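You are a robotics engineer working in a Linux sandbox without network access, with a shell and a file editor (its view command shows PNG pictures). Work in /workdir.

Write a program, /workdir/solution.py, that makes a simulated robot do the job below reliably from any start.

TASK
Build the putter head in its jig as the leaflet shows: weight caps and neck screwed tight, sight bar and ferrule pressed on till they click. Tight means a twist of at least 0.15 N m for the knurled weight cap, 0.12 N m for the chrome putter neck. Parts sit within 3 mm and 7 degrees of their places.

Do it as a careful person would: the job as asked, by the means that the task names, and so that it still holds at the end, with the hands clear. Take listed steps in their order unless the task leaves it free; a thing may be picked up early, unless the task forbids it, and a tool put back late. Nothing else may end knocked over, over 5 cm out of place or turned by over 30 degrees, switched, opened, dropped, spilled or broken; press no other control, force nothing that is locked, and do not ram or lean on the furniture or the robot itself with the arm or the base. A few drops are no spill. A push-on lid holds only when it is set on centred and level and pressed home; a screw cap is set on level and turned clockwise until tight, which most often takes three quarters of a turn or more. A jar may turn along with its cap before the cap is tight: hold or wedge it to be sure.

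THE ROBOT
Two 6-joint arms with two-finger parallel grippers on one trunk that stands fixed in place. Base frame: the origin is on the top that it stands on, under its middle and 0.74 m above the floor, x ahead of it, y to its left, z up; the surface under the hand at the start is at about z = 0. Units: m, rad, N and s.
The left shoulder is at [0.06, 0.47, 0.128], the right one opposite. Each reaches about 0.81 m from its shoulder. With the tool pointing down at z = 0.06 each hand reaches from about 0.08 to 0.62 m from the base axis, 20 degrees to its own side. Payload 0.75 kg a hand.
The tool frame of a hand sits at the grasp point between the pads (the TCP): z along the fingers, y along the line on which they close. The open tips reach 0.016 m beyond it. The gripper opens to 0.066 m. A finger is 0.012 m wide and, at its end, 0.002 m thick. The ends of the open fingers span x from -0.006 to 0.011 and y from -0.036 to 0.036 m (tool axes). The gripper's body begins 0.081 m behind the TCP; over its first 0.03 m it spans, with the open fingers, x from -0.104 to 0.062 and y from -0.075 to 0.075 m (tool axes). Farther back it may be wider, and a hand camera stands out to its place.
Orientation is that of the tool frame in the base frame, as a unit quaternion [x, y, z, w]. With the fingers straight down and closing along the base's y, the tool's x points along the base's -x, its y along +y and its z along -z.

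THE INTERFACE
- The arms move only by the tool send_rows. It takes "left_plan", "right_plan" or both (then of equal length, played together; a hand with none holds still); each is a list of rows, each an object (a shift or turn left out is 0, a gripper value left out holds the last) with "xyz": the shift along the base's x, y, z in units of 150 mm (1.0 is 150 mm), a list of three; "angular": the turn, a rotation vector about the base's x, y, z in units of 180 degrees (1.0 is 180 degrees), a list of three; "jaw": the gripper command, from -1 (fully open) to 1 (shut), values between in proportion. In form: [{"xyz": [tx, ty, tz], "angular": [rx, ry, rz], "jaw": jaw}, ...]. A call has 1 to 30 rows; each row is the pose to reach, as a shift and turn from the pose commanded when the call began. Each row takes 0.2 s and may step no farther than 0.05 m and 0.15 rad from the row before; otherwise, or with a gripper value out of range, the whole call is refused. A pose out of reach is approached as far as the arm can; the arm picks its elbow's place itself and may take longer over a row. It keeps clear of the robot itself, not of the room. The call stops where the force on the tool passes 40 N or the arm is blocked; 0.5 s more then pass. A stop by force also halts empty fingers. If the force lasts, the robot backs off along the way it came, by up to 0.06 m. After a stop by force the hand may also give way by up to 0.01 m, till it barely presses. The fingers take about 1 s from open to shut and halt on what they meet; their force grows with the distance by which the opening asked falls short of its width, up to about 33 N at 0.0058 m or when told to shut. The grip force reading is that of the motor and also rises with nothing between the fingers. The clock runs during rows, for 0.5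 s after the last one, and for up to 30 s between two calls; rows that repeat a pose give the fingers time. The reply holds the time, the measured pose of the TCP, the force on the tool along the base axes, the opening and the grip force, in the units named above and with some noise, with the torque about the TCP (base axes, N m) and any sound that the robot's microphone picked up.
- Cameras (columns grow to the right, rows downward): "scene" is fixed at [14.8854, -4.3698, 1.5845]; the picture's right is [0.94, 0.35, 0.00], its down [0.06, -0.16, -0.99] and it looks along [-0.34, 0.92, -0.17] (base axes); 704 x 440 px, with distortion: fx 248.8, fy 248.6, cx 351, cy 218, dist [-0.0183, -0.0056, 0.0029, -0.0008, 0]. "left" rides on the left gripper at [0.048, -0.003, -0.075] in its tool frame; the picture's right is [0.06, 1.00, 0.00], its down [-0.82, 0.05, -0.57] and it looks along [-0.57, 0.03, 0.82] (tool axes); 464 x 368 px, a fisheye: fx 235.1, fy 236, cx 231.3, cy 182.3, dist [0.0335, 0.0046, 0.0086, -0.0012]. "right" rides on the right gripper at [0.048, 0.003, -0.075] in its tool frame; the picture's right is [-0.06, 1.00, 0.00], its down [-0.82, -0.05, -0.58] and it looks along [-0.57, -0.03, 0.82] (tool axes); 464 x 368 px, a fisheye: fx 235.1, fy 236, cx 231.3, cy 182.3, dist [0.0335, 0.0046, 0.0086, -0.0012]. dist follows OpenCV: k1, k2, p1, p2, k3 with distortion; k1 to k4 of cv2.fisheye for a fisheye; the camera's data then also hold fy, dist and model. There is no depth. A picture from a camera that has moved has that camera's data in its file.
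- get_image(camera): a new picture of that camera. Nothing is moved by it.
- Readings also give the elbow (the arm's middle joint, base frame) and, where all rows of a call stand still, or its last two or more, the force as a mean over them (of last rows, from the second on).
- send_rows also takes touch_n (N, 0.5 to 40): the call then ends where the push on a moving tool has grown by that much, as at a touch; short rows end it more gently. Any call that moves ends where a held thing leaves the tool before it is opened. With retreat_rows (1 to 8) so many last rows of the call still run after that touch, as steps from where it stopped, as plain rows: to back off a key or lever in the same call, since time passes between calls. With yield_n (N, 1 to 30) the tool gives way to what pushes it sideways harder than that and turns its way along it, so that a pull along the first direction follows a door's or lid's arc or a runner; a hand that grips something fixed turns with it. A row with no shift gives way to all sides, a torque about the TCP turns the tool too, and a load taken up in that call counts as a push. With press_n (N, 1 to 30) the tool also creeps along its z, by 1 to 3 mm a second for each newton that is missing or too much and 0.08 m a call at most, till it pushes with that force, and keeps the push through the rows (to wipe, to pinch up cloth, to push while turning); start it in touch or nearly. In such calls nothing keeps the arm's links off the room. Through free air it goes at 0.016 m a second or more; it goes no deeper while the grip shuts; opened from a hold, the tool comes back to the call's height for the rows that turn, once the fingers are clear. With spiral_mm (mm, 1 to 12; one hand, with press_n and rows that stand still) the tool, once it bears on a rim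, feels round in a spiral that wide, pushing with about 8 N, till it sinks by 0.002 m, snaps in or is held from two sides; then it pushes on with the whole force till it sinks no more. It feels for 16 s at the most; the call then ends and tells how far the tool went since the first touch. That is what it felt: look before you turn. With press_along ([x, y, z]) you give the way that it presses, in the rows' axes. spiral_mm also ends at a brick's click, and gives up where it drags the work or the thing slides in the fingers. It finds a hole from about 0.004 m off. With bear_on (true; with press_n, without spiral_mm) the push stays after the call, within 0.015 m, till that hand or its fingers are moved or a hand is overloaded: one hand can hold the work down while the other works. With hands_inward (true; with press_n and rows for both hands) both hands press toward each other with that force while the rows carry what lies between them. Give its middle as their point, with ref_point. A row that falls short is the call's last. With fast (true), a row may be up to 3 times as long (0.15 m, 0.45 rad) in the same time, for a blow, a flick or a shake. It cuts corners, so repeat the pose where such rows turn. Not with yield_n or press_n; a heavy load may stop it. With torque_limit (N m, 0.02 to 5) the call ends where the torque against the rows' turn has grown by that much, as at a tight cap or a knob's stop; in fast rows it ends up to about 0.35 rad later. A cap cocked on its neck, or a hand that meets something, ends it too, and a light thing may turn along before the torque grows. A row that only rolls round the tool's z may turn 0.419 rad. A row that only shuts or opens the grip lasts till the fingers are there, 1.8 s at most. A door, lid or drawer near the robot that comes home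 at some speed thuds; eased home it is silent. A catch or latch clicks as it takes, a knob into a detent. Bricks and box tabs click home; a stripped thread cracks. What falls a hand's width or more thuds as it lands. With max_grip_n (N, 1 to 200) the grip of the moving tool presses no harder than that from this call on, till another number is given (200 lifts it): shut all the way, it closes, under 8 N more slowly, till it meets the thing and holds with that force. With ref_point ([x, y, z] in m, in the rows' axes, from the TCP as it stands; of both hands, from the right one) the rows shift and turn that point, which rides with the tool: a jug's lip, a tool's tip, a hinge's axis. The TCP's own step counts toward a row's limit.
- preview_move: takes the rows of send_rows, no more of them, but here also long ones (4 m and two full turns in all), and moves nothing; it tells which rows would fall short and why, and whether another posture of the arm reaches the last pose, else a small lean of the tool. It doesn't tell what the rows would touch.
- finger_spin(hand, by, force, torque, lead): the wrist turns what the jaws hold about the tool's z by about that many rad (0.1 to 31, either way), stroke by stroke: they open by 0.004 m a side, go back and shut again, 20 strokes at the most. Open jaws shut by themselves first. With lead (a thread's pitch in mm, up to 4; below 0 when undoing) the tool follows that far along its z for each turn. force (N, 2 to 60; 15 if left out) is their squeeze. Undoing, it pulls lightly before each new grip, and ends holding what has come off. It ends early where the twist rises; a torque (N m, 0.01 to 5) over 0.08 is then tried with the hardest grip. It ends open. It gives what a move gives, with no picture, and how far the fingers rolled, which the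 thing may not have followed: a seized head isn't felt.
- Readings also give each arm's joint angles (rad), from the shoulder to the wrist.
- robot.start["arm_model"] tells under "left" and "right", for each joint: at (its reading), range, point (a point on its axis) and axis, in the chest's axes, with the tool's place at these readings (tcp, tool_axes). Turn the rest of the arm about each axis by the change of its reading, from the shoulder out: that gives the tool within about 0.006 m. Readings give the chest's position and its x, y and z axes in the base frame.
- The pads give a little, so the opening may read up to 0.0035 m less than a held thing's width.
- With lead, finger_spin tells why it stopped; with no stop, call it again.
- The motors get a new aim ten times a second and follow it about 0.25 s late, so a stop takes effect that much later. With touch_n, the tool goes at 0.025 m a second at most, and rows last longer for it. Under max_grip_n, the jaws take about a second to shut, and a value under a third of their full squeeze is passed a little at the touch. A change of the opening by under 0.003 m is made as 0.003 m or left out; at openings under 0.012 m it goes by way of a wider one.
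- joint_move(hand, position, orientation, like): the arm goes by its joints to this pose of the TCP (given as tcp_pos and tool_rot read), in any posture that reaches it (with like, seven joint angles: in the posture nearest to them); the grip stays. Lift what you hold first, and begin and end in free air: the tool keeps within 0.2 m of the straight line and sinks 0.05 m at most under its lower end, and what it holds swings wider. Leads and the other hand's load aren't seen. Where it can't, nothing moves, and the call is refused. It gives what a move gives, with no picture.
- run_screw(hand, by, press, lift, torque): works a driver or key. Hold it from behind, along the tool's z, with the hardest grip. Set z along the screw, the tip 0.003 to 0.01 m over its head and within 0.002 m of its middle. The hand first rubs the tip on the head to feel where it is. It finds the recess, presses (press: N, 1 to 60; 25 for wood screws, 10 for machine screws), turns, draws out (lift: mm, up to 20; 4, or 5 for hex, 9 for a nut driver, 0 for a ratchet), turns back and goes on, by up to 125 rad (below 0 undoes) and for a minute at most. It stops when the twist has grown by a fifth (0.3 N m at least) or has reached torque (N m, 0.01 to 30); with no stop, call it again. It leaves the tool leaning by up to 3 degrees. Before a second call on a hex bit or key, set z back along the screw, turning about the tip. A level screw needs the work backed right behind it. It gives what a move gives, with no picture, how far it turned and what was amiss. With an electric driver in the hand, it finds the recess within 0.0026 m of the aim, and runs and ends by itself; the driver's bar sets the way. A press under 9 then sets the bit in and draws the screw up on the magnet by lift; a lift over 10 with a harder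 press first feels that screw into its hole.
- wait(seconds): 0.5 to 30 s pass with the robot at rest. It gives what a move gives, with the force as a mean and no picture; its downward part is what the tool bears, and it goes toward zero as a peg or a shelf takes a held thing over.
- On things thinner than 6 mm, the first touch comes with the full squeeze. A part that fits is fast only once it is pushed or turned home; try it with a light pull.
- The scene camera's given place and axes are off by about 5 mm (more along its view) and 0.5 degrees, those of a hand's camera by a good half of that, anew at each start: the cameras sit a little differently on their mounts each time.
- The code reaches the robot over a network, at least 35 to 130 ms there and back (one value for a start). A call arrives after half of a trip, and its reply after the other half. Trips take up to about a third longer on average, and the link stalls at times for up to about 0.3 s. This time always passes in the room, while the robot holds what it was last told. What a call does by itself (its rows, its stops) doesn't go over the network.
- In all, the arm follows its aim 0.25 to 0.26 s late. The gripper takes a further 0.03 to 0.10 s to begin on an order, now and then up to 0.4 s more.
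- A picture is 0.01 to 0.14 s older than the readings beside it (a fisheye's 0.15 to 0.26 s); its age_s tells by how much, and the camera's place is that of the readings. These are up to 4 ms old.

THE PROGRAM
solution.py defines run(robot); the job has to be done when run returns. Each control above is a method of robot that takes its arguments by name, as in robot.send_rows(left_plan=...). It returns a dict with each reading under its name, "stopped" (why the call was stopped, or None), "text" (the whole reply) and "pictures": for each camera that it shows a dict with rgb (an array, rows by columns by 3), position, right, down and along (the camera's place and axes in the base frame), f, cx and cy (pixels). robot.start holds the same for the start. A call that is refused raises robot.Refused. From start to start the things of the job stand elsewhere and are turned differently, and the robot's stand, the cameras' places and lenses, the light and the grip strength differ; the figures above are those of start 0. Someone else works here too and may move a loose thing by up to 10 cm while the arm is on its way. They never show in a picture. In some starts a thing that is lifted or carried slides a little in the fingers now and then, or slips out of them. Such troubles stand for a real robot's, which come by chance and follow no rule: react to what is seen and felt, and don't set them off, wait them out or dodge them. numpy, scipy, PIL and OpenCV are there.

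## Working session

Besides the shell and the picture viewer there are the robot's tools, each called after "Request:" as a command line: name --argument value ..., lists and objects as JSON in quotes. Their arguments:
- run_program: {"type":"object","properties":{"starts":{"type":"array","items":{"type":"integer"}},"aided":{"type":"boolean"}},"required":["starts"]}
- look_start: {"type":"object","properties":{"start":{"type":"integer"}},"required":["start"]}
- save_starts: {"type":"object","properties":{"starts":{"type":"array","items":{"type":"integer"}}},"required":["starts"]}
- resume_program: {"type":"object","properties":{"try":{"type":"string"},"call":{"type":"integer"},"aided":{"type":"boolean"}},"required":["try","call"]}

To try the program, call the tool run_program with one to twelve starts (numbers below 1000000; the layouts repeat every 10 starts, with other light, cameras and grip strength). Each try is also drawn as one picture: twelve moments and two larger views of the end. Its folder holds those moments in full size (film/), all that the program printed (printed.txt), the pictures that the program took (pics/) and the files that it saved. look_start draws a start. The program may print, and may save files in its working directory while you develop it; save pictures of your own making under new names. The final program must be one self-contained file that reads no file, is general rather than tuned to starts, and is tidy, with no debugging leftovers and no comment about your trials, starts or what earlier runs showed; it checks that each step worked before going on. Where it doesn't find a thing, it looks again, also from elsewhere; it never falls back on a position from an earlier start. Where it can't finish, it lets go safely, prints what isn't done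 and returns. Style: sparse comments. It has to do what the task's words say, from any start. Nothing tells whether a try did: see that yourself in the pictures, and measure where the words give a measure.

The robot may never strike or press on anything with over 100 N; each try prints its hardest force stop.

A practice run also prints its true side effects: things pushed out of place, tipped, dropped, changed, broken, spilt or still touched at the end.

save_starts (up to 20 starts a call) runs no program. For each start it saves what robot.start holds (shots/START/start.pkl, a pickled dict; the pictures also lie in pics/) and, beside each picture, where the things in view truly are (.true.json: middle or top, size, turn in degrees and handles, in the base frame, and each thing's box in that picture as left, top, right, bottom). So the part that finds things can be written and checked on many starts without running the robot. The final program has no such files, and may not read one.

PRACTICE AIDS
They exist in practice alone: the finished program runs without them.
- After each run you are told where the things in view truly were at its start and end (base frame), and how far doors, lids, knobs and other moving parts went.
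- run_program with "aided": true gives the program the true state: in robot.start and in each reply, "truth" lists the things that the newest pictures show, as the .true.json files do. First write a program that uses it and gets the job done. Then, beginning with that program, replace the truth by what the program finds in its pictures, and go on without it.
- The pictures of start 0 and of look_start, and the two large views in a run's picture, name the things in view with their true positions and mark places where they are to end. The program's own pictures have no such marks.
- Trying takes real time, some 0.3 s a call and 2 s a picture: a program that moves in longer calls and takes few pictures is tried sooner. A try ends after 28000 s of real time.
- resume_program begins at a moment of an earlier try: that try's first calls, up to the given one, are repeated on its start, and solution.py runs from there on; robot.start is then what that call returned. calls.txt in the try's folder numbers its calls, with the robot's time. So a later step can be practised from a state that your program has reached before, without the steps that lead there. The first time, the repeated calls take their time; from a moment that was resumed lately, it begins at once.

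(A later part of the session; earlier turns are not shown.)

```bash
cd /workdir && cat src/c_see.py src/d_kin.py
```

```text
# ---------------------------------------------------------------- pictures

class View:
    """A picture, with its camera as a body."""

    def __init__(self, pic, camera):
        self.camera = camera
        self.rgb = pic["rgb"].astype(np.float32)
        self.size = np.array(self.rgb.shape[1::-1])
        self.f = np.array([pic["f"], pic.get("fy", pic["f"])])
        self.c = np.array([pic["cx"], pic["cy"]])
        self.dist = np.array(pic.get("dist", np.zeros(5)), float)
        self.fisheye = pic.get("model") == "fisheye"
        r, g, b = self.rgb[::3, ::3].reshape(-1, 3).T
        green = (g > 1.15 * r) & (g > 1.05 * b) & (g > 50)
        self.gain = np.ones(3)
        if green.sum() > 200:
            seen = np.array([np.median(c[green]) for c in (r, g, b)]) / TABLE
            self.gain = seen[1] * (seen / seen[1]) ** 0.5

    def bent(self, angle):
        k, a2 = self.dist, angle * angle
        return angle * (1 + a2 * (k[0] + a2 * (k[1] + a2 * (k[2] + a2 * k[3]))))

    def distorted(self, xy):
        k1, k2, p1, p2, k3 = self.dist
        x, y = xy[..., 0], xy[..., 1]
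        r2 = np.minimum(x * x + y * y, 4.0)
        radial = 1 + r2 * (k1 + r2 * (k2 + r2 * k3))
        return np.stack([x * radial + 2 * p1 * x * y + p2 * (r2 + 2 * x * x),
                         y * radial + p1 * (r2 + 2 * y * y) + 2 * p2 * x * y], -1)

    def project(self, P):
        Q = apply(inv(self.camera.world()), P)
        if self.fisheye:
            r = norm(Q[..., :2]) + 1e-12
            xy = Q[..., :2] * (self.bent(np.minimum(np.arctan2(r, Q[..., 2]), 1.7)) / r)[..., None]
        else:
            xy = self.distorted(Q[..., :2] / np.maximum(Q[..., 2:], 1e-3))
        return xy * self.f + self.c

    def rays(self, uv):
        xy = (uv - self.c) / self.f
        if self.fisheye:
            r = norm(xy) + 1e-12
            angle = r.copy()
            for _ in range(6):
                angle *= r / self.bent(angle)
            d = np.c_[xy * (np.sin(angle) / r)[:, None], np.cos(angle)]
        else:
            plain = xy.copy()
            for _ in range(6):
                plain += xy - self.distorted(plain)
            d = unit(np.c_[plain, np.ones(len(xy))])
        return d @ self.camera.world()[:3, :3].T

    def eye(self):
        return self.camera.world()[:3, 3]

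    def inside(self, uv, margin=5):
        ok = ((uv > margin) & (uv < self.size - 1 - margin)).all(-1)
        return ok & (norm(uv - self.c) < 1.12 * self.f[0] - margin) if self.fisheye else ok

    def sample(self, uv, image=None):
        image = self.rgb if image is None else image
        return cv2.remap(image, uv.astype(np.float32), None, cv2.INTER_LINEAR, borderMode=cv2.BORDER_REPLICATE)

    def predict(self, bodies, uv):
        _, colour, facing, owner = cast(bodies, self.eye(), self.rays(uv))
        return colour * (SIDE_SHADE + (1 - SIDE_SHADE) * np.maximum(facing, 0))[:, None], owner


SIDE_SHADE = 0.68
TAPS = np.arange(-3.75, 4, 0.5)
WINDOW = np.exp(-0.5 * (TAPS / 2.0) ** 2)
WINDOW /= WINDOW.sum()


class Edges:
    """Points on the visible edges of some bodies, each with the colours expected across it."""

    def __init__(self, view, scene, bodies, spacing=3.0, most=450):
        self.view, self.bodies = view, bodies
        eye = view.eye()
        found = [self.points(body, scene, eye, spacing, most) for body in bodies]
        self.which = np.concatenate([np.full(len(f[0]), k) for k, f in enumerate(found)])
        self.local, self.along, self.solid = (np.concatenate([f[i] for f in found]) for i in range(3))
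        uv, self.normal = self.pixels()
        taps = (uv[:, None] + TAPS[:, None] * self.normal[:, None]).reshape(-1, 2)
        colours, owner = view.predict(scene, taps)
        colours, owner = colours.reshape(-1, len(TAPS), 3), owner.reshape(-1, len(TAPS))
        mid = len(TAPS) // 2
        keep = norm(colours[:, mid] - colours[:, mid - 1]) > 8
        keep &= ~np.isin(owner, [k for k, b in enumerate(scene) if b.name in VAGUE]).any(1)
        self.colours = gaussian_filter1d(colours, 1.6, axis=1, mode="nearest")
        for name in ("which", "local", "along", "solid", "normal", "colours"):
            setattr(self, name, getattr(self, name)[keep])

    def points(self, body, scene, eye, spacing, most):
        T = body.world()
        lines = [s.edges(apply(inv(T), eye)) for s in body.solids]
        a, b = np.vstack([l[0] for l in lines]), np.vstack([l[1] for l in lines])
        solid = np.concatenate([np.full(len(l[0]), k) for k, l in enumerate(lines)])
        marks = np.linspace(0, 1, 5)[:, None, None]
        length = norm(np.diff(self.view.project(apply(T, a + marks * (b - a))), axis=0)).sum(0)
        ends = np.cumsum(length)
        run = np.arange(spacing / 2, ends[-1], spacing)
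        line = np.searchsorted(ends, run)
        local = b[line] + (a - b)[line] * ((ends[line] - run) / length[line])[:, None]
        P = apply(T, local)
        keep = np.flatnonzero(self.view.inside(self.view.project(P)))
        to = P[keep] - eye
        keep = keep[cast(scene, eye, unit(to))[0] > norm(to) - 0.3 * MM]
        if len(keep) > most:
            keep = keep[np.linspace(0, len(keep) - 1, most).astype(int)]
        return local[keep], unit(b - a)[line[keep]], solid[line[keep]]

    def world(self, local=None):
        local = self.local if local is None else local
        P = np.empty_like(local)
        for k, body in enumerate(self.bodies):
            P[self.which == k] = apply(body.world(), local[self.which == k])
        return P

    def pixels(self):
        uv = self.view.project(self.world())
        t = unit(self.view.project(self.world(self.local + 1e-5 * self.along)) - uv)
        return uv, np.c_[-t[:, 1], t[:, 0]]

    def match(self, reach):
        """How well each edge's colours fit the picture at each shift along its normal."""
        self.uv, _ = self.pixels()
        self.shifts = np.arange(-reach, reach + 0.25, 0.5)
        offsets = np.arange(TAPS[0] - reach, TAPS[-1] + reach + 0.25, 0.5)
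        seen = self.view.sample(self.uv[:, None] + offsets[:, None] * self.normal[:, None])
        seen = np.lib.stride_tricks.sliding_window_view(seen, len(TAPS), axis=1)
        want = np.minimum(self.colours * self.view.gain, 252).transpose(0, 2, 1)
        want_mean, seen_mean = want @ WINDOW, seen @ WINDOW
        want = want - want_mean[..., None]
        want_power = (want ** 2 @ WINDOW).sum(-1)[:, None] + 1.0
        seen_power = ((seen ** 2) @ WINDOW - seen_mean ** 2).sum(-1)
        common = np.maximum(np.einsum("nsck,nck->ns", seen, want * WINDOW), 0)
        self.shape = common ** 2 / (want_power * (seen_power + 12.0))
        self.common = common
        strength = np.log(np.maximum(common / want_power, 1e-3))
        tone = np.log(seen_mean + 25) - np.log(want_mean + 25)[:, None]
        bright = tone.mean(-1)
        hue = norm(tone - bright[..., None])
        odd = (strength / 1.1) ** 2 + (bright / np.where(bright < 0, 0.55, 0.35)) ** 2 + (hue / 0.25) ** 2
        self.score = self.shape ** 2 * np.exp(-0.5 * odd)
        self.weight = np.minimum(1.0, 0.25 + np.sqrt(want_power[:, 0]) / 40)

    def peaks(self, expected, spread):
        """The shift of the best match near the expected one, and its score."""
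        rows = np.arange(len(self.score))
        inner = self.score[:, 1:-1]
        top = (inner >= self.score[:, :-2]) & (inner >= self.score[:, 2:])
        near = np.exp(-0.5 * ((self.shifts[1:-1] - expected[:, None]) / spread) ** 2)
        j = (inner * top * near).argmax(1) + 1
        lo, mid, hi = (self.shape[rows, j + k] for k in (-1, 0, 1))
        fine = np.clip(0.5 * (hi - lo) / np.maximum(2 * mid - lo - hi, 1e-6), -1, 1)
        return self.shifts[j] + 0.5 * fine, self.score[rows, j] * top[rows, j - 1]

    def slopes(self, movers):
        """Pixels along each normal for a nudge of each mover, in its parent's axes."""
        P = self.world()
        uv = self.view.project(P)
        g = np.stack([((self.view.project(P + 1e-6 * e) - uv) * self.normal).sum(1) for e in np.eye(3)], 1) / 1e-6
        columns = []
        for mover in movers:
            axes = np.eye(3) if mover.parent is None else mover.parent.world()[:3, :3]
            sign = np.array([b.rides_on(mover) for b in self.bodies], float) - self.view.camera.rides_on(mover)
            lever = np.cross(P - mover.world()[:3, 3], g)
            columns.append(np.c_[g @ axes, lever @ axes] * sign[self.which, None])
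        return np.hstack(columns)

    def agreement(self):
        """For each body: the share of its edges that the picture shows in their places, and their number."""
        shift, score = self.peaks(np.zeros(len(self.uv)), 1.0)
        good = np.minimum(1, score / 0.4) * np.exp(-0.5 * (shift / 0.9) ** 2)
        total = np.bincount(self.which, self.weight, len(self.bodies))
        hits = np.bincount(self.which, self.weight * good, len(self.bodies))
        return {b: (h / (t + 1), t) for b, h, t in zip(self.bodies, hits, total)}


def sigma(xy, z, tilt, yaw):
    return np.array([xy * MM, xy * MM, z * MM, tilt * DEG, tilt * DEG, yaw * DEG]) + 1e-7


def fit(view, scene, bodies, loose, reaches=(6, 3, 2), priors=None):
    """Moves the loose bodies (body: its uncertainty) until the edges of `bodies` match the picture."""
    movers = list(loose)
    priors = {m: m.T.copy() for m in movers} | (priors or {})
    stiffness = np.diag(1 / np.concatenate([loose[m] for m in movers]) ** 2)
    for reach in reaches:
        edges = Edges(view, scene, bodies, 3.0 if reach < 4 else 4.0)
        if len(edges.local) < 5:
            return {b: (0.0, 0.0) for b in bodies}
        edges.match(reach + 1)
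        J = edges.slopes(movers)
        drift = np.concatenate([gap(m.T, priors[m]) for m in movers])
        x = np.zeros(J.shape[1])
        for spread in np.geomspace(reach, max(0.6, reach / 5), 7):
            shift, score = edges.peaks(J @ x, 1.5 * spread)
            w = edges.weight * score / (1 + ((shift - J @ x) / spread) ** 2) ** 2 / max(0.7, spread) ** 2
            x = np.linalg.solve((J.T * w) @ J + stiffness, J.T @ (w * shift) - stiffness @ drift)
        for k, m in enumerate(movers):
            m.T = nudged(m.T, x[6 * k:6 * k + 6])
    edges.match(2)
    return edges.agreement()


def slide_search(view, scene, bodies, mover, nudges, keep=1):
    """The poses of `mover`, out of the given nudges, at which the bodies' edges best meet the picture."""
    edges = Edges(view, scene, bodies, 4.0, 160)
    home = mover.T
    if len(edges.local) < 5:
        return [home]
    sides = np.minimum(edges.colours[:, [2, -3]] * view.gain, 252)
    want = np.log(sides + 25)
    step = want[:, 1] - want[:, 0]
    image = np.log(cv2.GaussianBlur(view.rgb, (0, 0), 1.2) + 25)
    axes = np.eye(3) if mover.parent is None else mover.parent.world()[:3, :3]
    sign = (np.array([b.rides_on(mover) for b in bodies], float) - view.camera.rides_on(mover))[edges.which]
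    P, pivot = edges.world(), mover.world()[:3, 3]
    scores = []
    for chunk in np.array_split(nudges, len(nudges) // 400 + 1):
        turn, shift = rot(chunk[:, 3:] @ axes.T), chunk[:, :3] @ axes.T
        ahead = (P - pivot) @ turn.transpose(0, 2, 1) + pivot + shift[:, None]
        back = (P - pivot - shift[:, None]) @ turn + pivot
        uv = view.project(np.where(sign[:, None] > 0, ahead, np.where(sign[:, None] < 0, back, P)))
        a, b = (view.sample(uv + s * edges.normal, image) for s in (-2.5, 2.5))
        contrast = np.clip(((b - a) * step).sum(-1) / ((step ** 2).sum(-1) + 0.02), 0, 1)
        wrong = (((a - want[:, 0]) ** 2 + (b - want[:, 1]) ** 2).sum(-1))
        scores.append((contrast * np.exp(-wrong / 1.0) * view.inside(uv, 2)).sum(1))
    scores = np.concatenate(scores)
    best = []
    for _ in range(keep):
        k = scores.argmax()
        best.append(nudged(home, nudges[k]))
        scores[(np.abs(nudges - nudges[k]) <= 0.16 * np.ptp(nudges, axis=0)).all(1)] = -1
    return best


def grid(x=0, y=0, z=0, rx=0, ry=0, rz=0):
    """All nudges from spans (half width, step) in mm and degrees."""
    spans = [np.arange(-s[0], s[0] + 1e-6, s[1]) if s else np.zeros(1) for s in (x, y, z, rx, ry, rz)]
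    return np.stack(np.meshgrid(*spans), -1).reshape(-1, 6) * [MM, MM, MM, DEG, DEG, DEG]


# ---------------------------------------------------------------- arm

class Chain:
    """Kinematics of one six-joint arm in the base frame."""
    JOINTS = [0, 1, 3, 4, 5, 6]

    def __init__(self, start, side):
        m = start["arm_model"][side]
        chest = pose(start["chest position"], np.array(start["chest axes"]).T)
        self.zero, self.range = (np.array(m[k], float)[self.JOINTS] for k in ("at", "range"))
        self.points = apply(chest, np.array(m["point"])[self.JOINTS])
        self.axes = unit(np.array(m["axis"])[self.JOINTS]) @ chest[:3, :3].T
        u, _, v = np.linalg.svd(np.array(m["tool_axes"]).T)
        self.tool = chest @ pose(m["tcp"], u @ v)
        self.shoulder = self.points[1]

    def frames(self, q):
        """The tool's pose, and each joint's point and axis."""
        T, points, axes = np.eye(4), [], []
        for p, a, R in zip(self.points, self.axes, rot(self.axes * (q - self.zero)[:, None])):
            points.append(apply(T, p))
            axes.append(T[:3, :3] @ a)
            T = T @ pose(p - R @ p, R)
        return T @ self.tool, np.array(points), np.array(axes)

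    def jacobian(self, q):
        T, points, axes = self.frames(q)
        return T, np.vstack([np.cross(axes, T[:3, 3] - points).T, axes.T])

    def solve(self, goal, q, rounds=25):
        """Joint angles near q that reach the goal, or None."""
        for _ in range(rounds):
            T, J = self.jacobian(q)
            miss = gap(goal, T)
            if norm(miss) < 2e-6:
                return q
            step = np.linalg.solve(J.T @ J + 1e-6 * np.eye(6), J.T @ miss)
            q = q + step * min(1.0, 0.5 / np.abs(step).max())
        return None
```

```bash
cd /workdir && cat tools/pmodels.py tools/dev.py tools/base0.py tools/mont.py tools/crop.py; sed -n 1,60p tools/ba.py
```

```text
TABLE=(88,130,105);WOOD=(210,175,122);STEEL=(198,204,211);BASE=(74,73,73);NYLON=(245,245,236);BLACK=(64,64,70);HOLE=(26,26,30)
FINGER=(40,43,42);BLUE=(52,110,205);REDR=(98,13,16);BRASS=(135,104,38);CAP=(112,110,110);ORANGE=(238,128,48);RED=(205,45,45);FERR=(30,28,28);CHROME=(130,125,120);WHITE=(250,250,244)
VAGUE=('leaflet','hand')
PAR=dict(
 jpx=80,jpy=75,jpz=14,jbx=95,jby=75,jbz=5,jh=22,jhm=18,bl=7,bw=7,bc=2,fx=43,fy=51,sx=57,sy0=-34,sy1=21,rx=38,ry=51,px=13,py=30,pr=3.5,ph=20,boltx=88,bolty=63,boltr=4.5,bolth=8,
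 by=-27,bh=24,slx=33.5,sly0=-48.5,sly1=-44,slo=29,pkx=20.5,pky0=-41,pky1=-30,pkz=10,wx=56,wi=17,wz=5,wr0=14,wr1=18,web=4,spx=7,spy=45,spz=23,stx=37,sty=31,stz=30,sr=3,nx=46,ny=-37,pinz=29,pinx=46,
 bdz=8,c0=-90,c1=-30,c2=30,c3=90,r0=-57.5,r1=2.5,dx=-55,dy=62.5,gx=50,gy=62.5,capr=11.3,caph=19.5,
 rsz=8,iy=-75,hx=40,hw=7,hz=14,plz=21,ply=-34,pby=16,pst=16,psr=7,phx=46,phy=8,phr=3.7,ribx=6,riby0=26,riby1=80,ribw=1,pend=88,ih=31)
class NS:
    def __init__(s,d): s.__dict__.update(d)
def m_jig(p):
    S=[box(-p.jbx,p.jbx,-p.jby,p.jby,0,p.jbz,BASE),box(-p.jpx,p.jpx,-p.jpy,p.jpy,p.jbz,p.jpz,STEEL)]
    for s in (1,-1):
        for lo,hi in [(rect(p.fx-p.bl,p.fx+p.bl,-p.fy-p.bw,-p.fy),rect(p.fx-p.bl,p.fx+p.bl,-p.fy-p.bw,-p.fy-p.bc)),
                      (rect(p.rx-p.bl,p.rx+p.bl,p.ry,p.ry+p.bw),rect(p.rx-p.bl,p.rx+p.bl,p.ry+p.bc,p.ry+p.bw))]+[
                      (rect(p.sx,p.sx+p.bw,y-p.bl,y+p.bl),rect(p.sx+p.bc,p.sx+p.bw,y-p.bl,y+p.bl)) for y in (p.sy0,p.sy1)]:
            S+=[slab(mirrored(lo,s),p.jpz,p.jhm,NYLON),slab(mirrored(lo,s),p.jhm,p.jh,NYLON,mirrored(hi,s))]
        S.append(Cylinder(s*p.px,p.py,p.pr,p.jpz,p.ph,NYLON))
    return S
def m_frame(p):
    S=[box(-p.slx,p.slx,p.sly1,p.pky0,0,p.bh,BLACK),box(-p.slx,p.slx,p.pky1,p.by,0,p.bh,BLACK),box(-p.pkx,p.pkx,p.pky0,p.pky1,0,p.bh-.3,HOLE),
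       box(-p.slx,p.slx,p.sly0,p.sly1,0,p.bh-.3,HOLE),box(-p.wi,p.wi,p.by,p.web,0,p.wz,BLACK),box(-p.spx,p.spx,p.by,p.spy,0,p.spz,BLACK)]
    for s in (1,-1):
        S+=[slab(mirrored(rect(p.slx,56,-50,p.by),s),0,p.bh,BLACK),slab(mirrored(rect(p.slo,p.slx,-50,p.sly0),s),0,p.bh,BLACK),slab(mirrored(rect(p.pkx,p.slx,p.pky0,p.pky1),s),0,p.bh,BLACK),
            slab(mirrored(tongue(p.wi,p.wx,p.by,50,p.wr0,p.wr1),s),0,p.wz,BLACK),Cylinder(s*p.stx,p.sty,p.sr,p.wz,p.stz,CHROME)]
    S+=[Cylinder(p.nx,p.ny,p.sr,p.bh,35,CHROME),Cylinder(-p.pinx,p.ny,p.sr,p.bh,p.pinz,CHROME)]
    return S
def m_board(p):
    z=p.bdz
    S=[box(-115,115,-87.5,87.5,0,z,WOOD)]
    for x,c in zip((p.c0,p.c1,p.c2,p.c3),(BRASS,BRASS,REDR,REDR)): S.append(Cylinder(x,p.r0,13,z,z+8,c))
    for x in (p.c0,p.c1): S+=[Cylinder(x,p.r1,12,z,z+8,(160,135,95)),Cylinder(x,p.r1,p.capr,z+8,p.caph,CAP)]
    S+=[Cylinder(p.c3,p.r1,7,z,z+15,FERR),box(p.dx-20,p.dx+20,p.dy-5,p.dy+5,z,z+14,BLUE),box(p.gx-27,p.gx+27,p.gy-5,p.gy+5,z,z+10,RED)]
    return S
def m_rest(p):
    S=[box(-50,50,-95,95,0,p.rsz,WOOD),box(-p.hx,p.hx,p.iy-p.hw,p.iy+p.hw,p.rsz,p.hz,WOOD),box(-33,33,p.iy-2,p.iy+2,p.rsz,p.ih,ORANGE),
       box(-56,56,p.ply,p.ply+p.pby,16,p.plz,WHITE),slab(tongue(-p.pst,p.pst,p.ply+p.pby,p.ply+p.pend,p.psr,p.psr),16,p.plz,WHITE)]
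    for s in (1,-1):
        S+=[Cylinder(s*p.phx,p.ply+p.phy,p.phr,17,p.plz+.05,(110,100,85)),box(s*p.ribx-p.ribw,s*p.ribx+p.ribw,p.ply+p.riby0,p.ply+p.riby1,p.plz,24.5,WHITE)]
    return S
MODELS=dict(jig=m_jig,frame=m_frame,board=m_board,rest=m_rest)
FP=dict(tx0=-3.5,tx1=7.3,ty0=0.5,ty1=2,tz=17,rx0=-24,rx1=16,ry0=7,ry1=24)
def m_finger(p):
    return [Prism([(x,y,p.tz) for x,y in rect(p.tx0,p.tx1,p.ty0,p.ty1)],[(x,y,-30) for x,y in rect(p.rx0,p.rx1,p.ry0,p.ry1)],FINGER)]
def m_finger2(p):
    return [Prism([(x,-y,p.tz) for x,y in rect(p.tx0,p.tx1,p.ty0,p.ty1)],[(x,-y,-30) for x,y in rect(p.rx0,p.rx1,p.ry0,p.ry1)],FINGER)]
def m_knuckle(s):
    return [Prism([(x,s*y,-30) for x,y in rect(-27,16,4,28)],[(x,s*y,-72) for x,y in rect(-45,16,8,50)],FINGER),box(10,27.5,*sorted((6*s,30*s)),-66,-41,FINGER)]
VAGUE=('leaflet','hand','knuckle')
import sys,json,pickle,glob,time,os
sys.path.insert(0,'/workdir/tools')
from mont import mont
def loadsrc(g,names):
    for n in names:
        exec(compile(open('/workdir/src/'+n).read(),n,'exec'),g)
import numpy as np, pickle, time
from scipy.spatial.transform import Rotation as Rot
LOG=[]
def down(yaw=0.,tilt=0.):
    # yaw: heading the camera looks toward; tilt: fingers swung forward
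    R0=np.array([[-1,0,0],[0,1,0],[0,0,-1.]])
    return Rot.from_euler('z',yaw).as_matrix()@Rot.from_euler('y',-tilt).as_matrix()@R0
class Arm:
    def __init__(s,robot,n):
        s.r=robot;s.n=n;s.upd(robot.start);s.cp=s.p.copy();s.cR=s.R.copy();s.jaw=-1
    def upd(s,d):
        s.d=d;s.p=np.array(d[s.n+'_tcp_pos']);s.R=Rot.from_quat(d[s.n+'_tool_rot']).as_matrix()
        s.f=np.array(d[s.n+'_ft_force']);s.q=np.array(d[s.n+'_joint angles'])
    def rows(s,rows,**k):
        t=time.time()
        d=s.r.send_rows(**{s.n+'_plan':rows},**k);s.upd(d)
        LOG.append(dict(kind='rows',arm=s.n,rows=rows,k=k,d={a:b for a,b in d.items() if a!='pictures'},pics=list(d.get('pictures',{})),dt=time.time()-t))
        return d
    def go(s,p,R=None,jaw=None,step=0.04,hold=1,**k):
        p=np.array(p,float);R=s.cR if R is None else R
        if jaw is not None:s.jaw=jaw
        dp=p-s.cp;dr=Rot.from_matrix(R@s.cR.T).as_rotvec()
        n=max(1,int(np.ceil(max(np.linalg.norm(dp)/step,np.linalg.norm(dr)/0.13))))
        rows=[dict(xyz=list(dp*min(1,i/n)/0.15),angular=list(dr*min(1,i/n)/np.pi),jaw=s.jaw) for i in range(1,n+1+hold)]
        d=s.rows(rows[:30],**k);s.cp=p;s.cR=R
        LOG[-1].update(cp=p.copy(),cR=R.copy())
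        print(s.n,'cmd',p.round(4),'err mm',((s.p-p)*1e3).round(1),'deg',np.degrees(Rot.from_matrix(s.R@R.T).as_rotvec()).round(2),'f',s.f,d['stopped'],list(d.get('pictures',{})),round(LOG[-1]['dt'],2))
        return d
    def pic(s,tag=''):
        t=time.time()
        d=s.r.get_image(camera=s.n)
        LOG.append(dict(kind="pic",arm=s.n,tag=tag,d=d,p=s.p,R=s.R,q=s.q,w=s.d[s.n+"_gripper_width"],dt=time.time()-t))
        return d
def save():
    pickle.dump(LOG,open('log.pkl','wb'))
import sys,cv2,numpy as np
def mont(files,out,cols=2,scale=2,label=True):
    ims=[]
    for f in files:
        im=cv2.imread(f) if isinstance(f,str) else f
        im=cv2.resize(im,None,fx=scale,fy=scale,interpolation=cv2.INTER_CUBIC)
        if label and isinstance(f,str): cv2.putText(im,f[-34:],(4,im.shape[0]-6),0,0.5,(0,255,255),1)
        ims.append(im)
    h=max(i.shape[0] for i in ims);w=max(i.shape[1] for i in ims)
    rows=(len(ims)+cols-1)//cols
    M=np.zeros((rows*h,cols*w,3),np.uint8)
    for k,i in enumerate(ims):
        M[k//cols*h:k//cols*h+i.shape[0],k%cols*w:k%cols*w+i.shape[1]]=i
    cv2.imwrite(out,M)
if __name__=='__main__':
    mont(sys.argv[4:],sys.argv[1],int(sys.argv[2]),float(sys.argv[3]))
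import sys,cv2,numpy as np
sys.path.insert(0,'/workdir/tools')
from mont import mont
def crop(f,x0,y0,x1,y1,s,g=1.0):
    im=cv2.imread(f)[y0:y1,x0:x1].astype(np.float32)/255
    im=cv2.resize(im,None,fx=s,fy=s,interpolation=cv2.INTER_CUBIC).clip(0,1)**g
    return (im*255).astype(np.uint8)
def draw(v,scene,bodies,s=3,crop=None):
    im=cv2.resize(v.rgb.astype(np.uint8)[...,::-1],None,fx=s,fy=s,interpolation=cv2.INTER_CUBIC)
    e=Edges(v,scene,bodies,2.0,3000)
    if len(e.local):
        e.match(2);sh,sc=e.peaks(np.zeros(len(e.uv)),1.)
        for u,a,b in zip(e.uv,sh,sc):
            c=(0,255,0) if b>0.3 and abs(a)<0.7 else (0,255,255) if b>0.3 else (255,0,255)
            cv2.circle(im,tuple(((u+.5)*s-.5).round().astype(int)),1 if s>3 else 0,c,-1 if s>3 else 2)
    if crop: im=im[crop[1]*s:crop[3]*s,crop[0]*s:crop[2]*s]
    return im
class E2(Edges):
    def points(self, body, scene, eye, spacing, most):
        loc,al,so=Edges.points(self,body,scene,eye,spacing,most)
        e=apply(inv(body.world()),eye);ids=np.zeros(len(loc),int);fr=np.zeros(len(loc))
        for k in np.unique(so):
            a,b=body.solids[k].edges(e);m=np.flatnonzero(so==k)
            d=loc[m,None]-a;t=((d*(b-a)).sum(-1)/(((b-a)**2).sum(-1)+1e-15)).clip(0,1)
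            j=norm(d-t[...,None]*(b-a)).argmin(1);ids[m]=j;fr[m]=t[np.arange(len(m)),j]
        return loc,al,so*1000+ids+fr*0.999
    def relocal(self,solids):
        out=self.local.copy()
        for k,b in enumerate(self.bodies):
            if b.name not in solids: continue
            e=apply(inv(b.world()),self.view.eye());m=np.flatnonzero(self.which==k);so=(self.solid[m]//1000).astype(int)
            for q in np.unique(so):
                a,c=solids[b.name][q].edges(e);mm=m[so==q];j=(self.solid[mm]%1000).astype(int);fr=(self.solid[mm]%1)/0.999
                out[mm]=a[j]+(c-a)[j]*fr[:,None]
        return out
def ba_step(views,par,models,free,shared,reach,par0,psig=3.,spread=None):
    # views: list of (view, scene, bodies, {mover:sigma}, priors); shared: {body:sigma}
    names=list(free);n=len(names);sh=list(shared)
    base={m:f(NS(par)) for m,f in models.items()}
    alt=[]
    for k in names:
        q=dict(par);q[k]+=0.05;d={}
        for m,f in models.items():
            S=f(NS(q))
            if any(not np.allclose(a.edges(np.array([.3,.2,.1]))[0],b.edges(np.array([.3,.2,.1]))[0],atol=1e-8,rtol=0) for a,b in zip(S,base[m])): d[m]=S
        alt.append(d)
    N=n+6*len(sh);data=[]
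    for v,scene,bodies,own,pri in views:
        for b in scene:
            if b.name in base: b.solids=base[b.name]
        e=E2(v,scene,bodies,3.,900);e.match(reach+1)
        uv0=v.project(e.world(e.relocal(base)))
        Jp=np.stack([((v.project(e.world(e.relocal(d)))-uv0)*e.normal).sum(1)/0.05 if d else np.zeros(len(uv0)) for d in alt],1) if n else np.zeros((len(uv0),0))
        data.append((e,np.c_[Jp,e.slopes(sh)] if sh else Jp,e.slopes(list(own)),own,pri))
    x=np.zeros(N);ys=[np.zeros(d[2].shape[1]) for d in data]
    K=np.diag(np.concatenate([np.full(n,1/psig**2)]+[1/shared[b]**2 for b in sh]));dr=np.r_[[par[k]-par0[k] for k in names],np.zeros(6*len(sh))]
    for sp in np.geomspace(reach,spread or max(0.5,reach/4),6):
        H=K.copy();g=-K@dr;keep=[];res=[]
        for (e,A,B,own,pri),y in zip(data,ys):
            ex=A@x+B@y;s,sc=e.peaks(ex,1.5*sp);w=e.weight*sc/(1+((s-ex)/sp)**2)**2/max(.7,sp)**2
            Kc=np.diag(1/np.concatenate(list(own.values()))**2);dc=np.concatenate([gap(m.T,pri[m]) for m in own])
            Hb=np.linalg.inv((B.T*w)@B+Kc);C=(A.T*w)@B;gb=B.T@(w*s)-Kc@dc
            H+=(A.T*w)@A-C@Hb@C.T;g+=A.T@(w*s)-C@Hb@gb;keep.append((Hb,C,gb));res.append((s-ex)[sc>0.3])
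        x=np.linalg.solve(H,g);ys=[Hb@(gb-C.T@x) for Hb,C,gb in keep]
    for k,d in zip(names,x): par[k]+=d
    for i,b in enumerate(sh): b.T=nudged(b.T,x[n+6*i:n+6*i+6])
    for (e,A,B,own,pri),y in zip(data,ys):
```

```bash
cd /workdir && cat tools/calib1.py; python3 -c "
import pickle
d=pickle.load(open('tools/c1.pkl','rb'))
print(type(d))
p=d[0] if isinstance(d,(tuple,list)) else d
print({k:round(v,2) for k,v in (p.items() if isinstance(p,dict) else [])  if isinstance(v,(int,float))})
"; cat tools/calib2.py; cat solution.py | tail -30; ls shots/6 shots/6/pics; cat shots/6/pics/*scene.true.json | head -c 2500
```

```text
import sys;sys.path.insert(0,'/workdir/tools')
from dev import *
loadsrc(globals(),['a_geom.py','../tools/pmodels.py','c_see.py','../tools/ba.py'])
L=[l for l in pickle.load(open('/workdir/runs/006_start6/log.pkl','rb')) if l['kind']=='pic']
p=NS(PAR)
W=dict(jig=Body('jig',m_jig(p),flat(.28,-.135,0,-88*DEG)),frame=Body('frame',m_frame(p),flat(.166,.026,0,-75*DEG)),board=Body('board',m_board(p),flat(.31,-.363,0,-84*DEG)),rest=Body('rest',m_rest(p),flat(.212,.195,0,-81*DEG)))
def hand():
    S=[]
    for s in (1,-1): S.append(Prism([(x,s*y,17) for x,y in rect(-8,13,31,37)],[(x,s*y,-55) for x,y in rect(-30,24,31,75)],FINGER))
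    return S
main=['jig']*6+['frame']*7+['board']*10+['rest']*9+['frame']*4
views=[]
for l,m in zip(L,main):
    pic=l['d']['pictures'][l['arm']]
    tool=Body('hand',hand(),pose(l['p'],l['R']));cam=Body('cam',[],pose(pic['position'],np.c_[pic['right'],pic['down'],pic['along']]));cam.attach(tool)
    v=View(pic,cam);scene=list(W.values())+[tool];T0=tool.T.copy()
    t=time.time()
    tool.T=slide_search(v,scene,[W[m]],tool,grid(x=(24,2),y=(24,2),rz=(6,3)))[0]
    t1=time.time()
    q=fit(v,scene,[W[m]],{tool:sigma(8,8,3,3)},(8,5,3),{tool:T0})
    print(m,(gap(tool.T,T0)*([1e3]*3+[1/DEG]*3)).round(1),np.round(q[W[m]],2),round(t1-t,2),round(time.time()-t1,2))
    views.append((v,scene,[W[m]],{tool:sigma(8,8,3,3)},{tool:T0}))
par=dict(PAR)
for reach in (6,4,3,2,2):
    sd=ba_step(views,par,MODELS,list(par),{},reach,PAR)
print(' '.join(f'{k}={v:.2f}({sd[k]:.2f})' for k,v in par.items()))
pickle.dump((par,[v[0].camera.parent.T for v in views]),open('/workdir/tools/c1.pkl','wb'))
mont([draw(*views[i][:3],4,(100,0,350,215)) for i in (1,4,9,12)],'/workdir/view/a.png',2,1)
mont([draw(*views[i][:3],4,(100,0,350,215)) for i in (14,20,25,31)],'/workdir/view/b.png',2,1)
<class 'tuple'>
{'jpx': np.float64(78.84), 'jpy': np.float64(73.78), 'jpz': np.float64(13.75), 'jbx': np.float64(96.72), 'jby': np.float64(76.0), 'jbz': np.float64(4.56), 'jh': np.float64(23.42), 'jhm': np.float64(19.46), 'bl': np.float64(8.01), 'bw': np.float64(9.51), 'bc': np.float64(3.34), 'fx': np.float64(44.37), 'fy': np.float64(44.31), 'sx': np.float64(55.24), 'sy0': np.float64(-29.47), 'sy1': np.float64(24.55), 'rx': np.float64(38.38), 'ry': np.float64(54.17), 'px': np.float64(14.25), 'py': np.float64(34.36), 'pr': np.float64(3.7), 'ph': np.float64(19.85), 'boltx': np.float64(88.0), 'bolty': np.float64(63.0), 'boltr':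 np.float64(4.5), 'bolth': np.float64(8.0), 'by': np.float64(-25.2), 'bh': np.float64(19.8), 'slx': np.float64(33.62), 'sly0': np.float64(-46.95), 'sly1': np.float64(-43.25), 'slo': np.float64(29.6), 'pkx': np.float64(20.57), 'pky0': np.float64(-40.15), 'pky1': np.float64(-29.08), 'pkz': np.float64(10.0), 'wx': np.float64(56.22), 'wi': np.float64(21.37), 'wz': np.float64(2.83), 'wr0': np.float64(13.7), 'wr1': np.float64(13.32), 'web': np.float64(3.08), 'spx': np.float64(6.64), 'spy': np.float64(42.7), 'spz': np.float64(18.82), 'stx': np.float64(39.12), 'sty': np.float64(32.25), 'stz': np.float64(26.01), 'sr': np.float64(2.42), 'nx': np.float64(45.3), 'ny': np.float64(-33.59), 'pinz': np.float64(25.72), 'pinx': np.float64(44.81), 'bdz': np.float64(7.9), 'c0': np.float64(-90.2), 'c1': np.float64(-30.04), 'c2': np.float64(30.18), 'c3': np.float64(90.39), 'r0': np.float64(-57.6), 'r1': np.float64(2.71), 'dx': np.float64(-55.36), 'dy': np.float64(62.61), 'gx': np.float64(50.12), 'gy': np.float64(63.03), 'capr': np.float64(11.99), 'caph': np.float64(17.98), 'rsz': np.float64(7.49), 'iy': np.float64(-75.1), 'hx': np.float64(42.43), 'hw': np.float64(9.03), 'hz': np.float64(15.52), 'plz': np.float64(21.71), 'ply': np.float64(-33.74), 'pby': np.float64(17.78), 'pst': np.float64(17.01), 'psr': np.float64(8.1), 'phx': np.float64(45.02), 'phy': np.float64(8.72), 'phr': np.float64(3.4), 'ribx': np.float64(7.04), 'riby0': np.float64(25.94), 'riby1': np.float64(81.62), 'ribw': np.float64(1.66), 'pend': np.float64(87.76), 'ih': np.float64(30.64)}
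import sys;sys.path.insert(0,'/workdir/tools')
from dev import *
loadsrc(globals(),['a_geom.py','../tools/pmodels.py','c_see.py','../tools/ba.py'])
np.set_printoptions(suppress=True,linewidth=170,precision=2)
par,_=pickle.load(open('/workdir/tools/c1.pkl','rb'));p=NS(par)
jig=Body('jig',m_jig(p),flat(.288,-.133,0,-88*DEG))
def mk(pic,T,w,cam=None):
    tool=Body('tool',[],T);c=Body('cam',[],pose(pic['position'],np.c_[pic['right'],pic['down'],pic['along']]));c.attach(tool)
    u,_,vv=np.linalg.svd(c.T[:3,:3]);c.T[:3,:3]=u@vv
    F=[Body('f1',m_finger(NS(FP)),pose((0,w/2,0)),tool),Body('f2',m_finger2(NS(FP)),pose((0,-w/2,0)),tool)]
    K=[Body('knuckle',m_knuckle(1),None,F[0]),Body('knuckle',m_knuckle(-1),None,F[1])]
    return View(pic,c),F+K,F,tool
views=[];rel=[]
for s in sorted(int(x) for x in os.listdir('/workdir/shots')):
    d=pickle.load(open(f'/workdir/shots/{s}/start.pkl','rb'))
    for side in ('left','right'):
        v,scene,F,tool=mk(d['pictures'][side],pose(d[side+'_tcp_pos'],Rotation.from_quat(d[side+'_tool_rot']).as_matrix()),.066)
        c=v.camera;T0=c.T.copy();c.T=slide_search(v,scene,F,c,grid(x=(6,.5),y=(6,.5),z=(4,2)))[0]
        views.append((v,scene,F,{c:sigma(2,2,.2,.2)},{c:T0}))
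        if s<3: print(side,T0[:3].round(4).tolist())
shared={}
L=[l for l in pickle.load(open('/workdir/runs/007_start6/log.pkl','rb')) if l['kind']=='pic']
n0=len(views);own={}
for l in L:
    if l['tag']!='finger': continue
    v,scene,F,tool=mk(l['d']['pictures'][l['arm']],pose(l['p'],l['R']),l['w'])
    if l['arm'] not in own:
        own[l['arm']]=v.camera;v.camera.T=slide_search(v,scene,F,v.camera,grid(x=(6,.5),y=(6,.5),z=(4,2)))[0]
    c=own[l['arm']];v.camera=c
    for f in F:f.parent=c.parent
    if l['arm']=='right':
        j=Body('jig',jig.solids,jig.T.copy());j.T=slide_search(v,scene+[j],[j],j,grid(x=(20,2),y=(20,2),rz=(4,2)))[0];fit(v,scene+[j],[j],{j:sigma(9,9,4,4)});scene=scene+[j]
    shared[c]=sigma(3,3,.1,.1);dm=Body('dummy',[])
    views.append((v,scene,F,{dm:sigma(1,1,1,1)},{dm:dm.T.copy()}))
fp=dict(FP)
for reach in (12,8,6,4,3,2,2): sd=ba_step(views,fp,dict(f1=m_finger,f2=m_finger2),list(fp),shared,reach,FP,psig=5)
print(' '.join(f'{k}={v:.2f}({sd[k]:.2f})' for k,v in fp.items()))
G=np.array([gap(v[0].camera.T,v[4][v[0].camera])*([1e3]*3+[1/DEG]*3) for v in views[:n0]]);print(G[::2].mean(0),G[1::2].mean(0),G.std(0))
print({k:c.T[:3,3]*1e3 for k,c in own.items()})
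pickle.dump((fp,{k:c.T for k,c in own.items()}),open('/workdir/tools/c2.pkl','wb'))
mont([draw(*views[i][:3],2,(0,100,464,368)) for i in (n0,n0+2,n0+4,n0+5)],'/workdir/view/a.png',2,1)
# roll axis
poses=[]
for l in L:
    if l['tag'] not in('roll','step'): continue
    v,scene,F,tool=mk(l['d']['pictures']['right'],pose(l['p'],l['R']),l['w']);v.camera.T=own['right'].T
    for f,m in zip(F,(m_finger,m_finger2)): f.solids=m(NS(fp))
    T0=tool.T.copy();scene=scene+[jig]
    tool.T=slide_search(v,scene,[jig],tool,grid(x=(24,2),y=(24,2),rz=(6,3)))[0]
    q=fit(v,scene,[jig],{tool:sigma(8,8,3,3)},(8,5,3,2),{tool:T0})
    print(l['tag'],round(yaw_of(T0@pose(R=np.diag([-1,1,-1.])))/DEG),gap(tool.T,T0)*([1e3]*3+[1/DEG]*3),np.round(q[jig],2),(l['p']-[.285,-.135,.06])*1e3)
        d=s.r.get_image(camera=s.n)
        LOG.append(dict(kind="pic",arm=s.n,tag=tag,d=d,p=s.p,R=s.R,q=s.q,w=s.d[s.n+"_gripper_width"],dt=time.time()-t))
        return d
def save():
    pickle.dump(LOG,open('log.pkl','wb'))
def run(robot):
    a=Arm(robot,'right');b=Arm(robot,'left')
    try:
        b.go([0.22,-0.0,0.10],down(np.radians(-70),np.radians(-20)),hold=2)
        b.go([0.30,0.3,0.2],down(),hold=2)
        J=np.array([0.285,-0.135,0.0])
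        a.go(J+[0,0,0.08],down(0,np.radians(-25)),hold=3)
        for j in (-1,-0.5,0,0.5,0.75,1,-1):
            a.go(a.cp,jaw=j,hold=6);a.pic('finger')
        b.go([0.32,0.3,0.08],down(0,np.radians(-25)),hold=3)
        for j in (-1,0,0.5,1,-1):
            b.go(b.cp,jaw=j,hold=6);b.pic('finger')
        # roll axis
        for y in (-60,-20,20,60,100,140,180,140,60,0):
            a.go(J+[0,0,0.08],down(np.radians(y)),hold=3);a.pic('roll')
        # small steps
        p0=J+[0,0,0.06]
        a.go(p0,down(),hold=3)
        for ax in range(3):
            for d in (2,4,6,8,10,8,6,4,2,0,-2,-4,-6,-8,-10,-6,-2,0):
                a.go(p0+np.eye(3)[ax]*d*1e-3,hold=1)
                if d in (10,2,-2,-10): a.pic('step')
        for k in range(3):
            a.upd(robot.wait(seconds=2));print(((a.p-a.cp)*1e3).round(1))
    finally: save()
shots/6:
pics
start.pkl

shots/6/pics:
000_left.json
000_left.png
000_left.true.json
000_right.json
000_right.png
000_right.true.json
000_scene.json
000_scene.png
000_scene.true.json
{"time_s": 0.0, "things": [{"name": "black putter frame", "centre": [0.166, 0.026, 0.018], "size": [0.112, 0.1, 0.035], "yaw": -75.0, "tilt": 0, "foot_top_z": [0.0, 0.035], "box": [252, 200, 316, 261]}, {"name": "orange face insert", "centre": [0.138, 0.183, 0.02], "size": [0.066, 0.004, 0.023], "yaw": -81.0, "tilt": 0, "foot_top_z": [0.008, 0.031], "box": [196, 254, 230, 274]}, {"name": "blue damper block", "centre": [0.367, -0.302, 0.015], "size": [0.04, 0.01, 0.014], "yaw": -84.0, "tilt": 0, "foot_top_z": [0.008, 0.022], "box": [372, 107, 387, 119]}, {"name": "brass weight ring", "centre": [0.244, -0.28, 0.012], "size": [0.026, 0.026, 0.008], "yaw": -84.0, "tilt": 0, "foot_top_z": [0.008, 0.016], "box": [386, 148, 398, 158]}, {"name": "red weight ring", "centre":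 [0.256, -0.399, 0.012], "size": [0.026, 0.026, 0.008], "yaw": -84.0, "tilt": 0, "foot_top_z": [0.008, 0.016], "box": [427, 129, 438, 140]}, {"name": "brass weight ring", "centre": [0.25, -0.339, 0.012], "size": [0.026, 0.026, 0.008], "yaw": -84.0, "tilt": 0, "foot_top_z": [0.008, 0.016], "box": [407, 139, 418, 149]}, {"name": "red weight ring", "centre": [0.262, -0.459, 0.012], "size": [0.026, 0.026, 0.008], "yaw": -84.0, "tilt": 0, "foot_top_z": [0.008, 0.016], "box": [447, 120, 458, 130]}, {"name": "white crown plate", "centre": [0.222, 0.197, 0.02], "size": [0.112, 0.088, 0.008], "yaw": -81.0, "tilt": 0, "foot_top_z": [0.016, 0.025], "box": [178, 214, 231, 262]}, {"name": "knurled weight cap", "centre": [0.304, -0.274, 0.014], "size": [0.024, 0.024, 0.012], "yaw": -84.0, "tilt": 0, "foot_top_z": [0.008, 0.02], "box": [374, 130, 385, 140]}, {"name": "knurled weight cap", "centre": [0.31, -0.333, 0.014], "size": [0.024, 0.024, 0.012], "yaw": -84.0, "tilt": 0, "foot_top_z": [0.008, 0.02], "box": [395, 121, 405, 131]}, {"name": "red sight bar", "centre": [0.378, -0.407, 0.013], "size": [0.01, 0.054, 0.01], "yaw": 6.0, "tilt": 0, "foot_top_z": [0.008, 0.018], "box": [404, 92, 423, 104]}, {"name": "chrome putter neck", "centre": [0.316, -0.393, 0.039], "size": [0.016, 0.018, 0.062], "yaw": -84.0, "tilt": 0, "foot_top_z": [0.008, 0.07], "box": [416, 100, 426, 121]}, {"name": "black ferrule", "centre": [0.322, -0.453, 0.016], "size": [0.014, 0.014, 0.015], "yaw": -84.0, "tilt": 0, "foot_top_z": [0.008, 0.023], "box": [435, 104, 442, 111]}, {"name": "wooden peg board", "centre": [0.31, -0.363, 0.008], "size": [0.23, 0.175, 0.015], "yaw": -84.0, "tilt": 0, "foot_top_z": [0.0, 0.015], "box": [354, 85, 
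```

View /workdir/runs/006_start6/film.png

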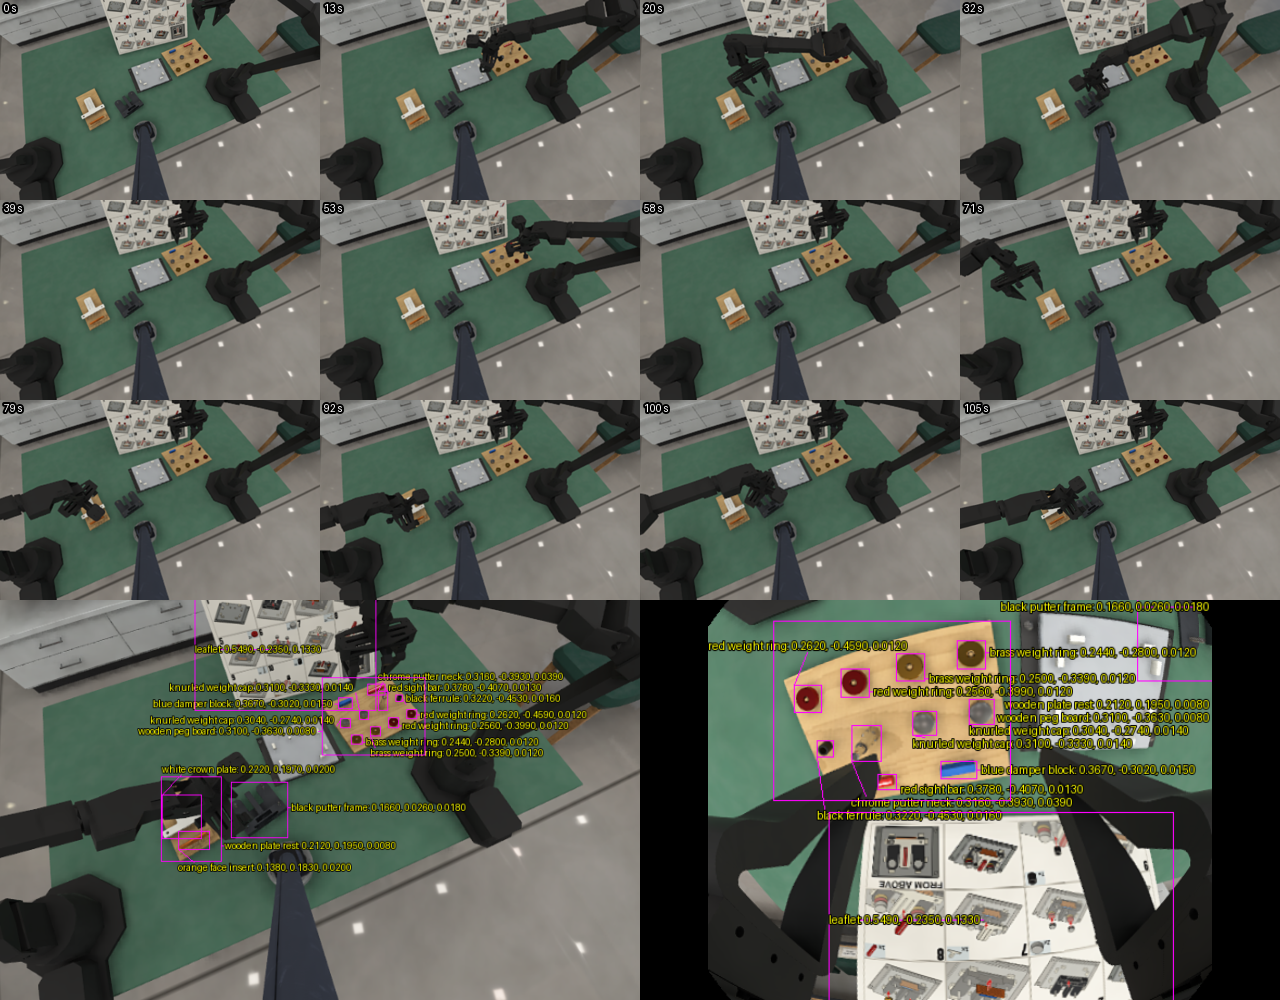

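```bash
cd /workdir && ls runs/004_start6/pics runs/005_start6/pics | head -60; ls view; python3 - <<'E'
import json,glob
for s in range(10):
    t=json.load(open(f'shots/{s}/pics/000_scene.true.json'))['things']
    if not t:
        t=json.load(open(f'shots/{s+10}/pics/000_scene.true.json'))['things']
    print(s,[(x['name'].split()[-1],x['centre'][:2],x['yaw']) for x in t if x['name'] in('black putter frame','wooden peg board','wooden plate rest','leaflet')])
E
```

```text
runs/004_start6/pics:
000_left.json
000_left.png
000_right.json
000_right.png
000_scene.json
000_scene.png
002_right.json
002_right.png

runs/005_start6/pics:
000_left.json
000_left.png
000_right.json
000_right.png
000_scene.json
000_scene.png
002_right.json
002_right.png
004_right.json
004_right.png
006_right.json
006_right.png
009_right.json
009_right.png
011_right.json
011_right.png
013_right.json
013_right.png
015_right.json
015_right.png
018_right.json
018_right.png
020_right.json
020_right.png
022_right.json
022_right.png
024_right.json
024_right.png
027_right.json
027_right.png
029_right.json
029_right.png
a.png
b.png
0 [('frame', [0.368, -0.303], 102.0), ('leaflet', [0.166, -0.152], 92.0), ('board', [0.435, 0.126], 65.0), ('rest', [0.31, -0.482], 65.0)]
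1 [('frame', [0.248, 0.048], -89.0), ('board', [0.313, -0.415], -97.0), ('leaflet', [0.584, -0.231], -89.0), ('rest', [0.245, 0.194], -99.0)]
2 [('frame', [0.178, 0.061], -97.0), ('board', [0.285, -0.413], -77.0), ('leaflet', [0.519, -0.218], -88.0), ('rest', [0.182, 0.228], -63.0)]
3 [('frame', [0.318, 0.06], -94.0), ('board', [0.314, -0.361], -90.0), ('leaflet', [0.55, -0.131], -96.0), ('rest', [0.179, 0.22], -87.0)]
4 [('frame', [0.303, 0.06], -89.0), ('leaflet', [0.543, -0.048], -86.0), ('board', [0.248, -0.377], -88.0), ('rest', [0.197, 0.217], -89.0)]
5 [('frame', [0.14, 0.005], -122.0), ('board', [0.285, -0.374], -91.0), ('leaflet', [0.544, -0.203], -103.0), ('rest', [0.359, 0.133], -80.0)]
6 [('frame', [0.166, 0.026], -75.0), ('board', [0.31, -0.363], -84.0), ('leaflet', [0.549, -0.235], -95.0), ('rest', [0.212, 0.195], -81.0)]
7 [('frame', [0.29, 0.063], -89.0), ('board', [0.334, -0.374], -76.0), ('rest', [0.222, 0.219], -92.0), ('leaflet', [0.565, -0.168], -91.0)]
8 [('frame', [0.305, 0.06], -85.0), ('board', [0.284, -0.384], -73.0), ('rest', [0.21, 0.232], -103.0), ('leaflet', [0.548, -0.195], -89.0)]
9 [('frame', [0.157, 0.023], -73.0), ('board', [0.264, -0.394], -95.0), ('leaflet', [0.535, -0.234], -97.0), ('rest', [0.389, 0.123], -54.0)]
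```

```bash
cd /workdir && python3 tools/mont.py view/a.png 3 1.2 runs/005_start6/pics/00[2469]_right.png runs/005_start6/pics/01[13]_right.png; python3 tools/mont.py view/b.png 3 1 shots/{0,10,20,30}/pics/000_scene.png shots/{5,9}/pics/000_scene.png
```

```text
(no output)
```

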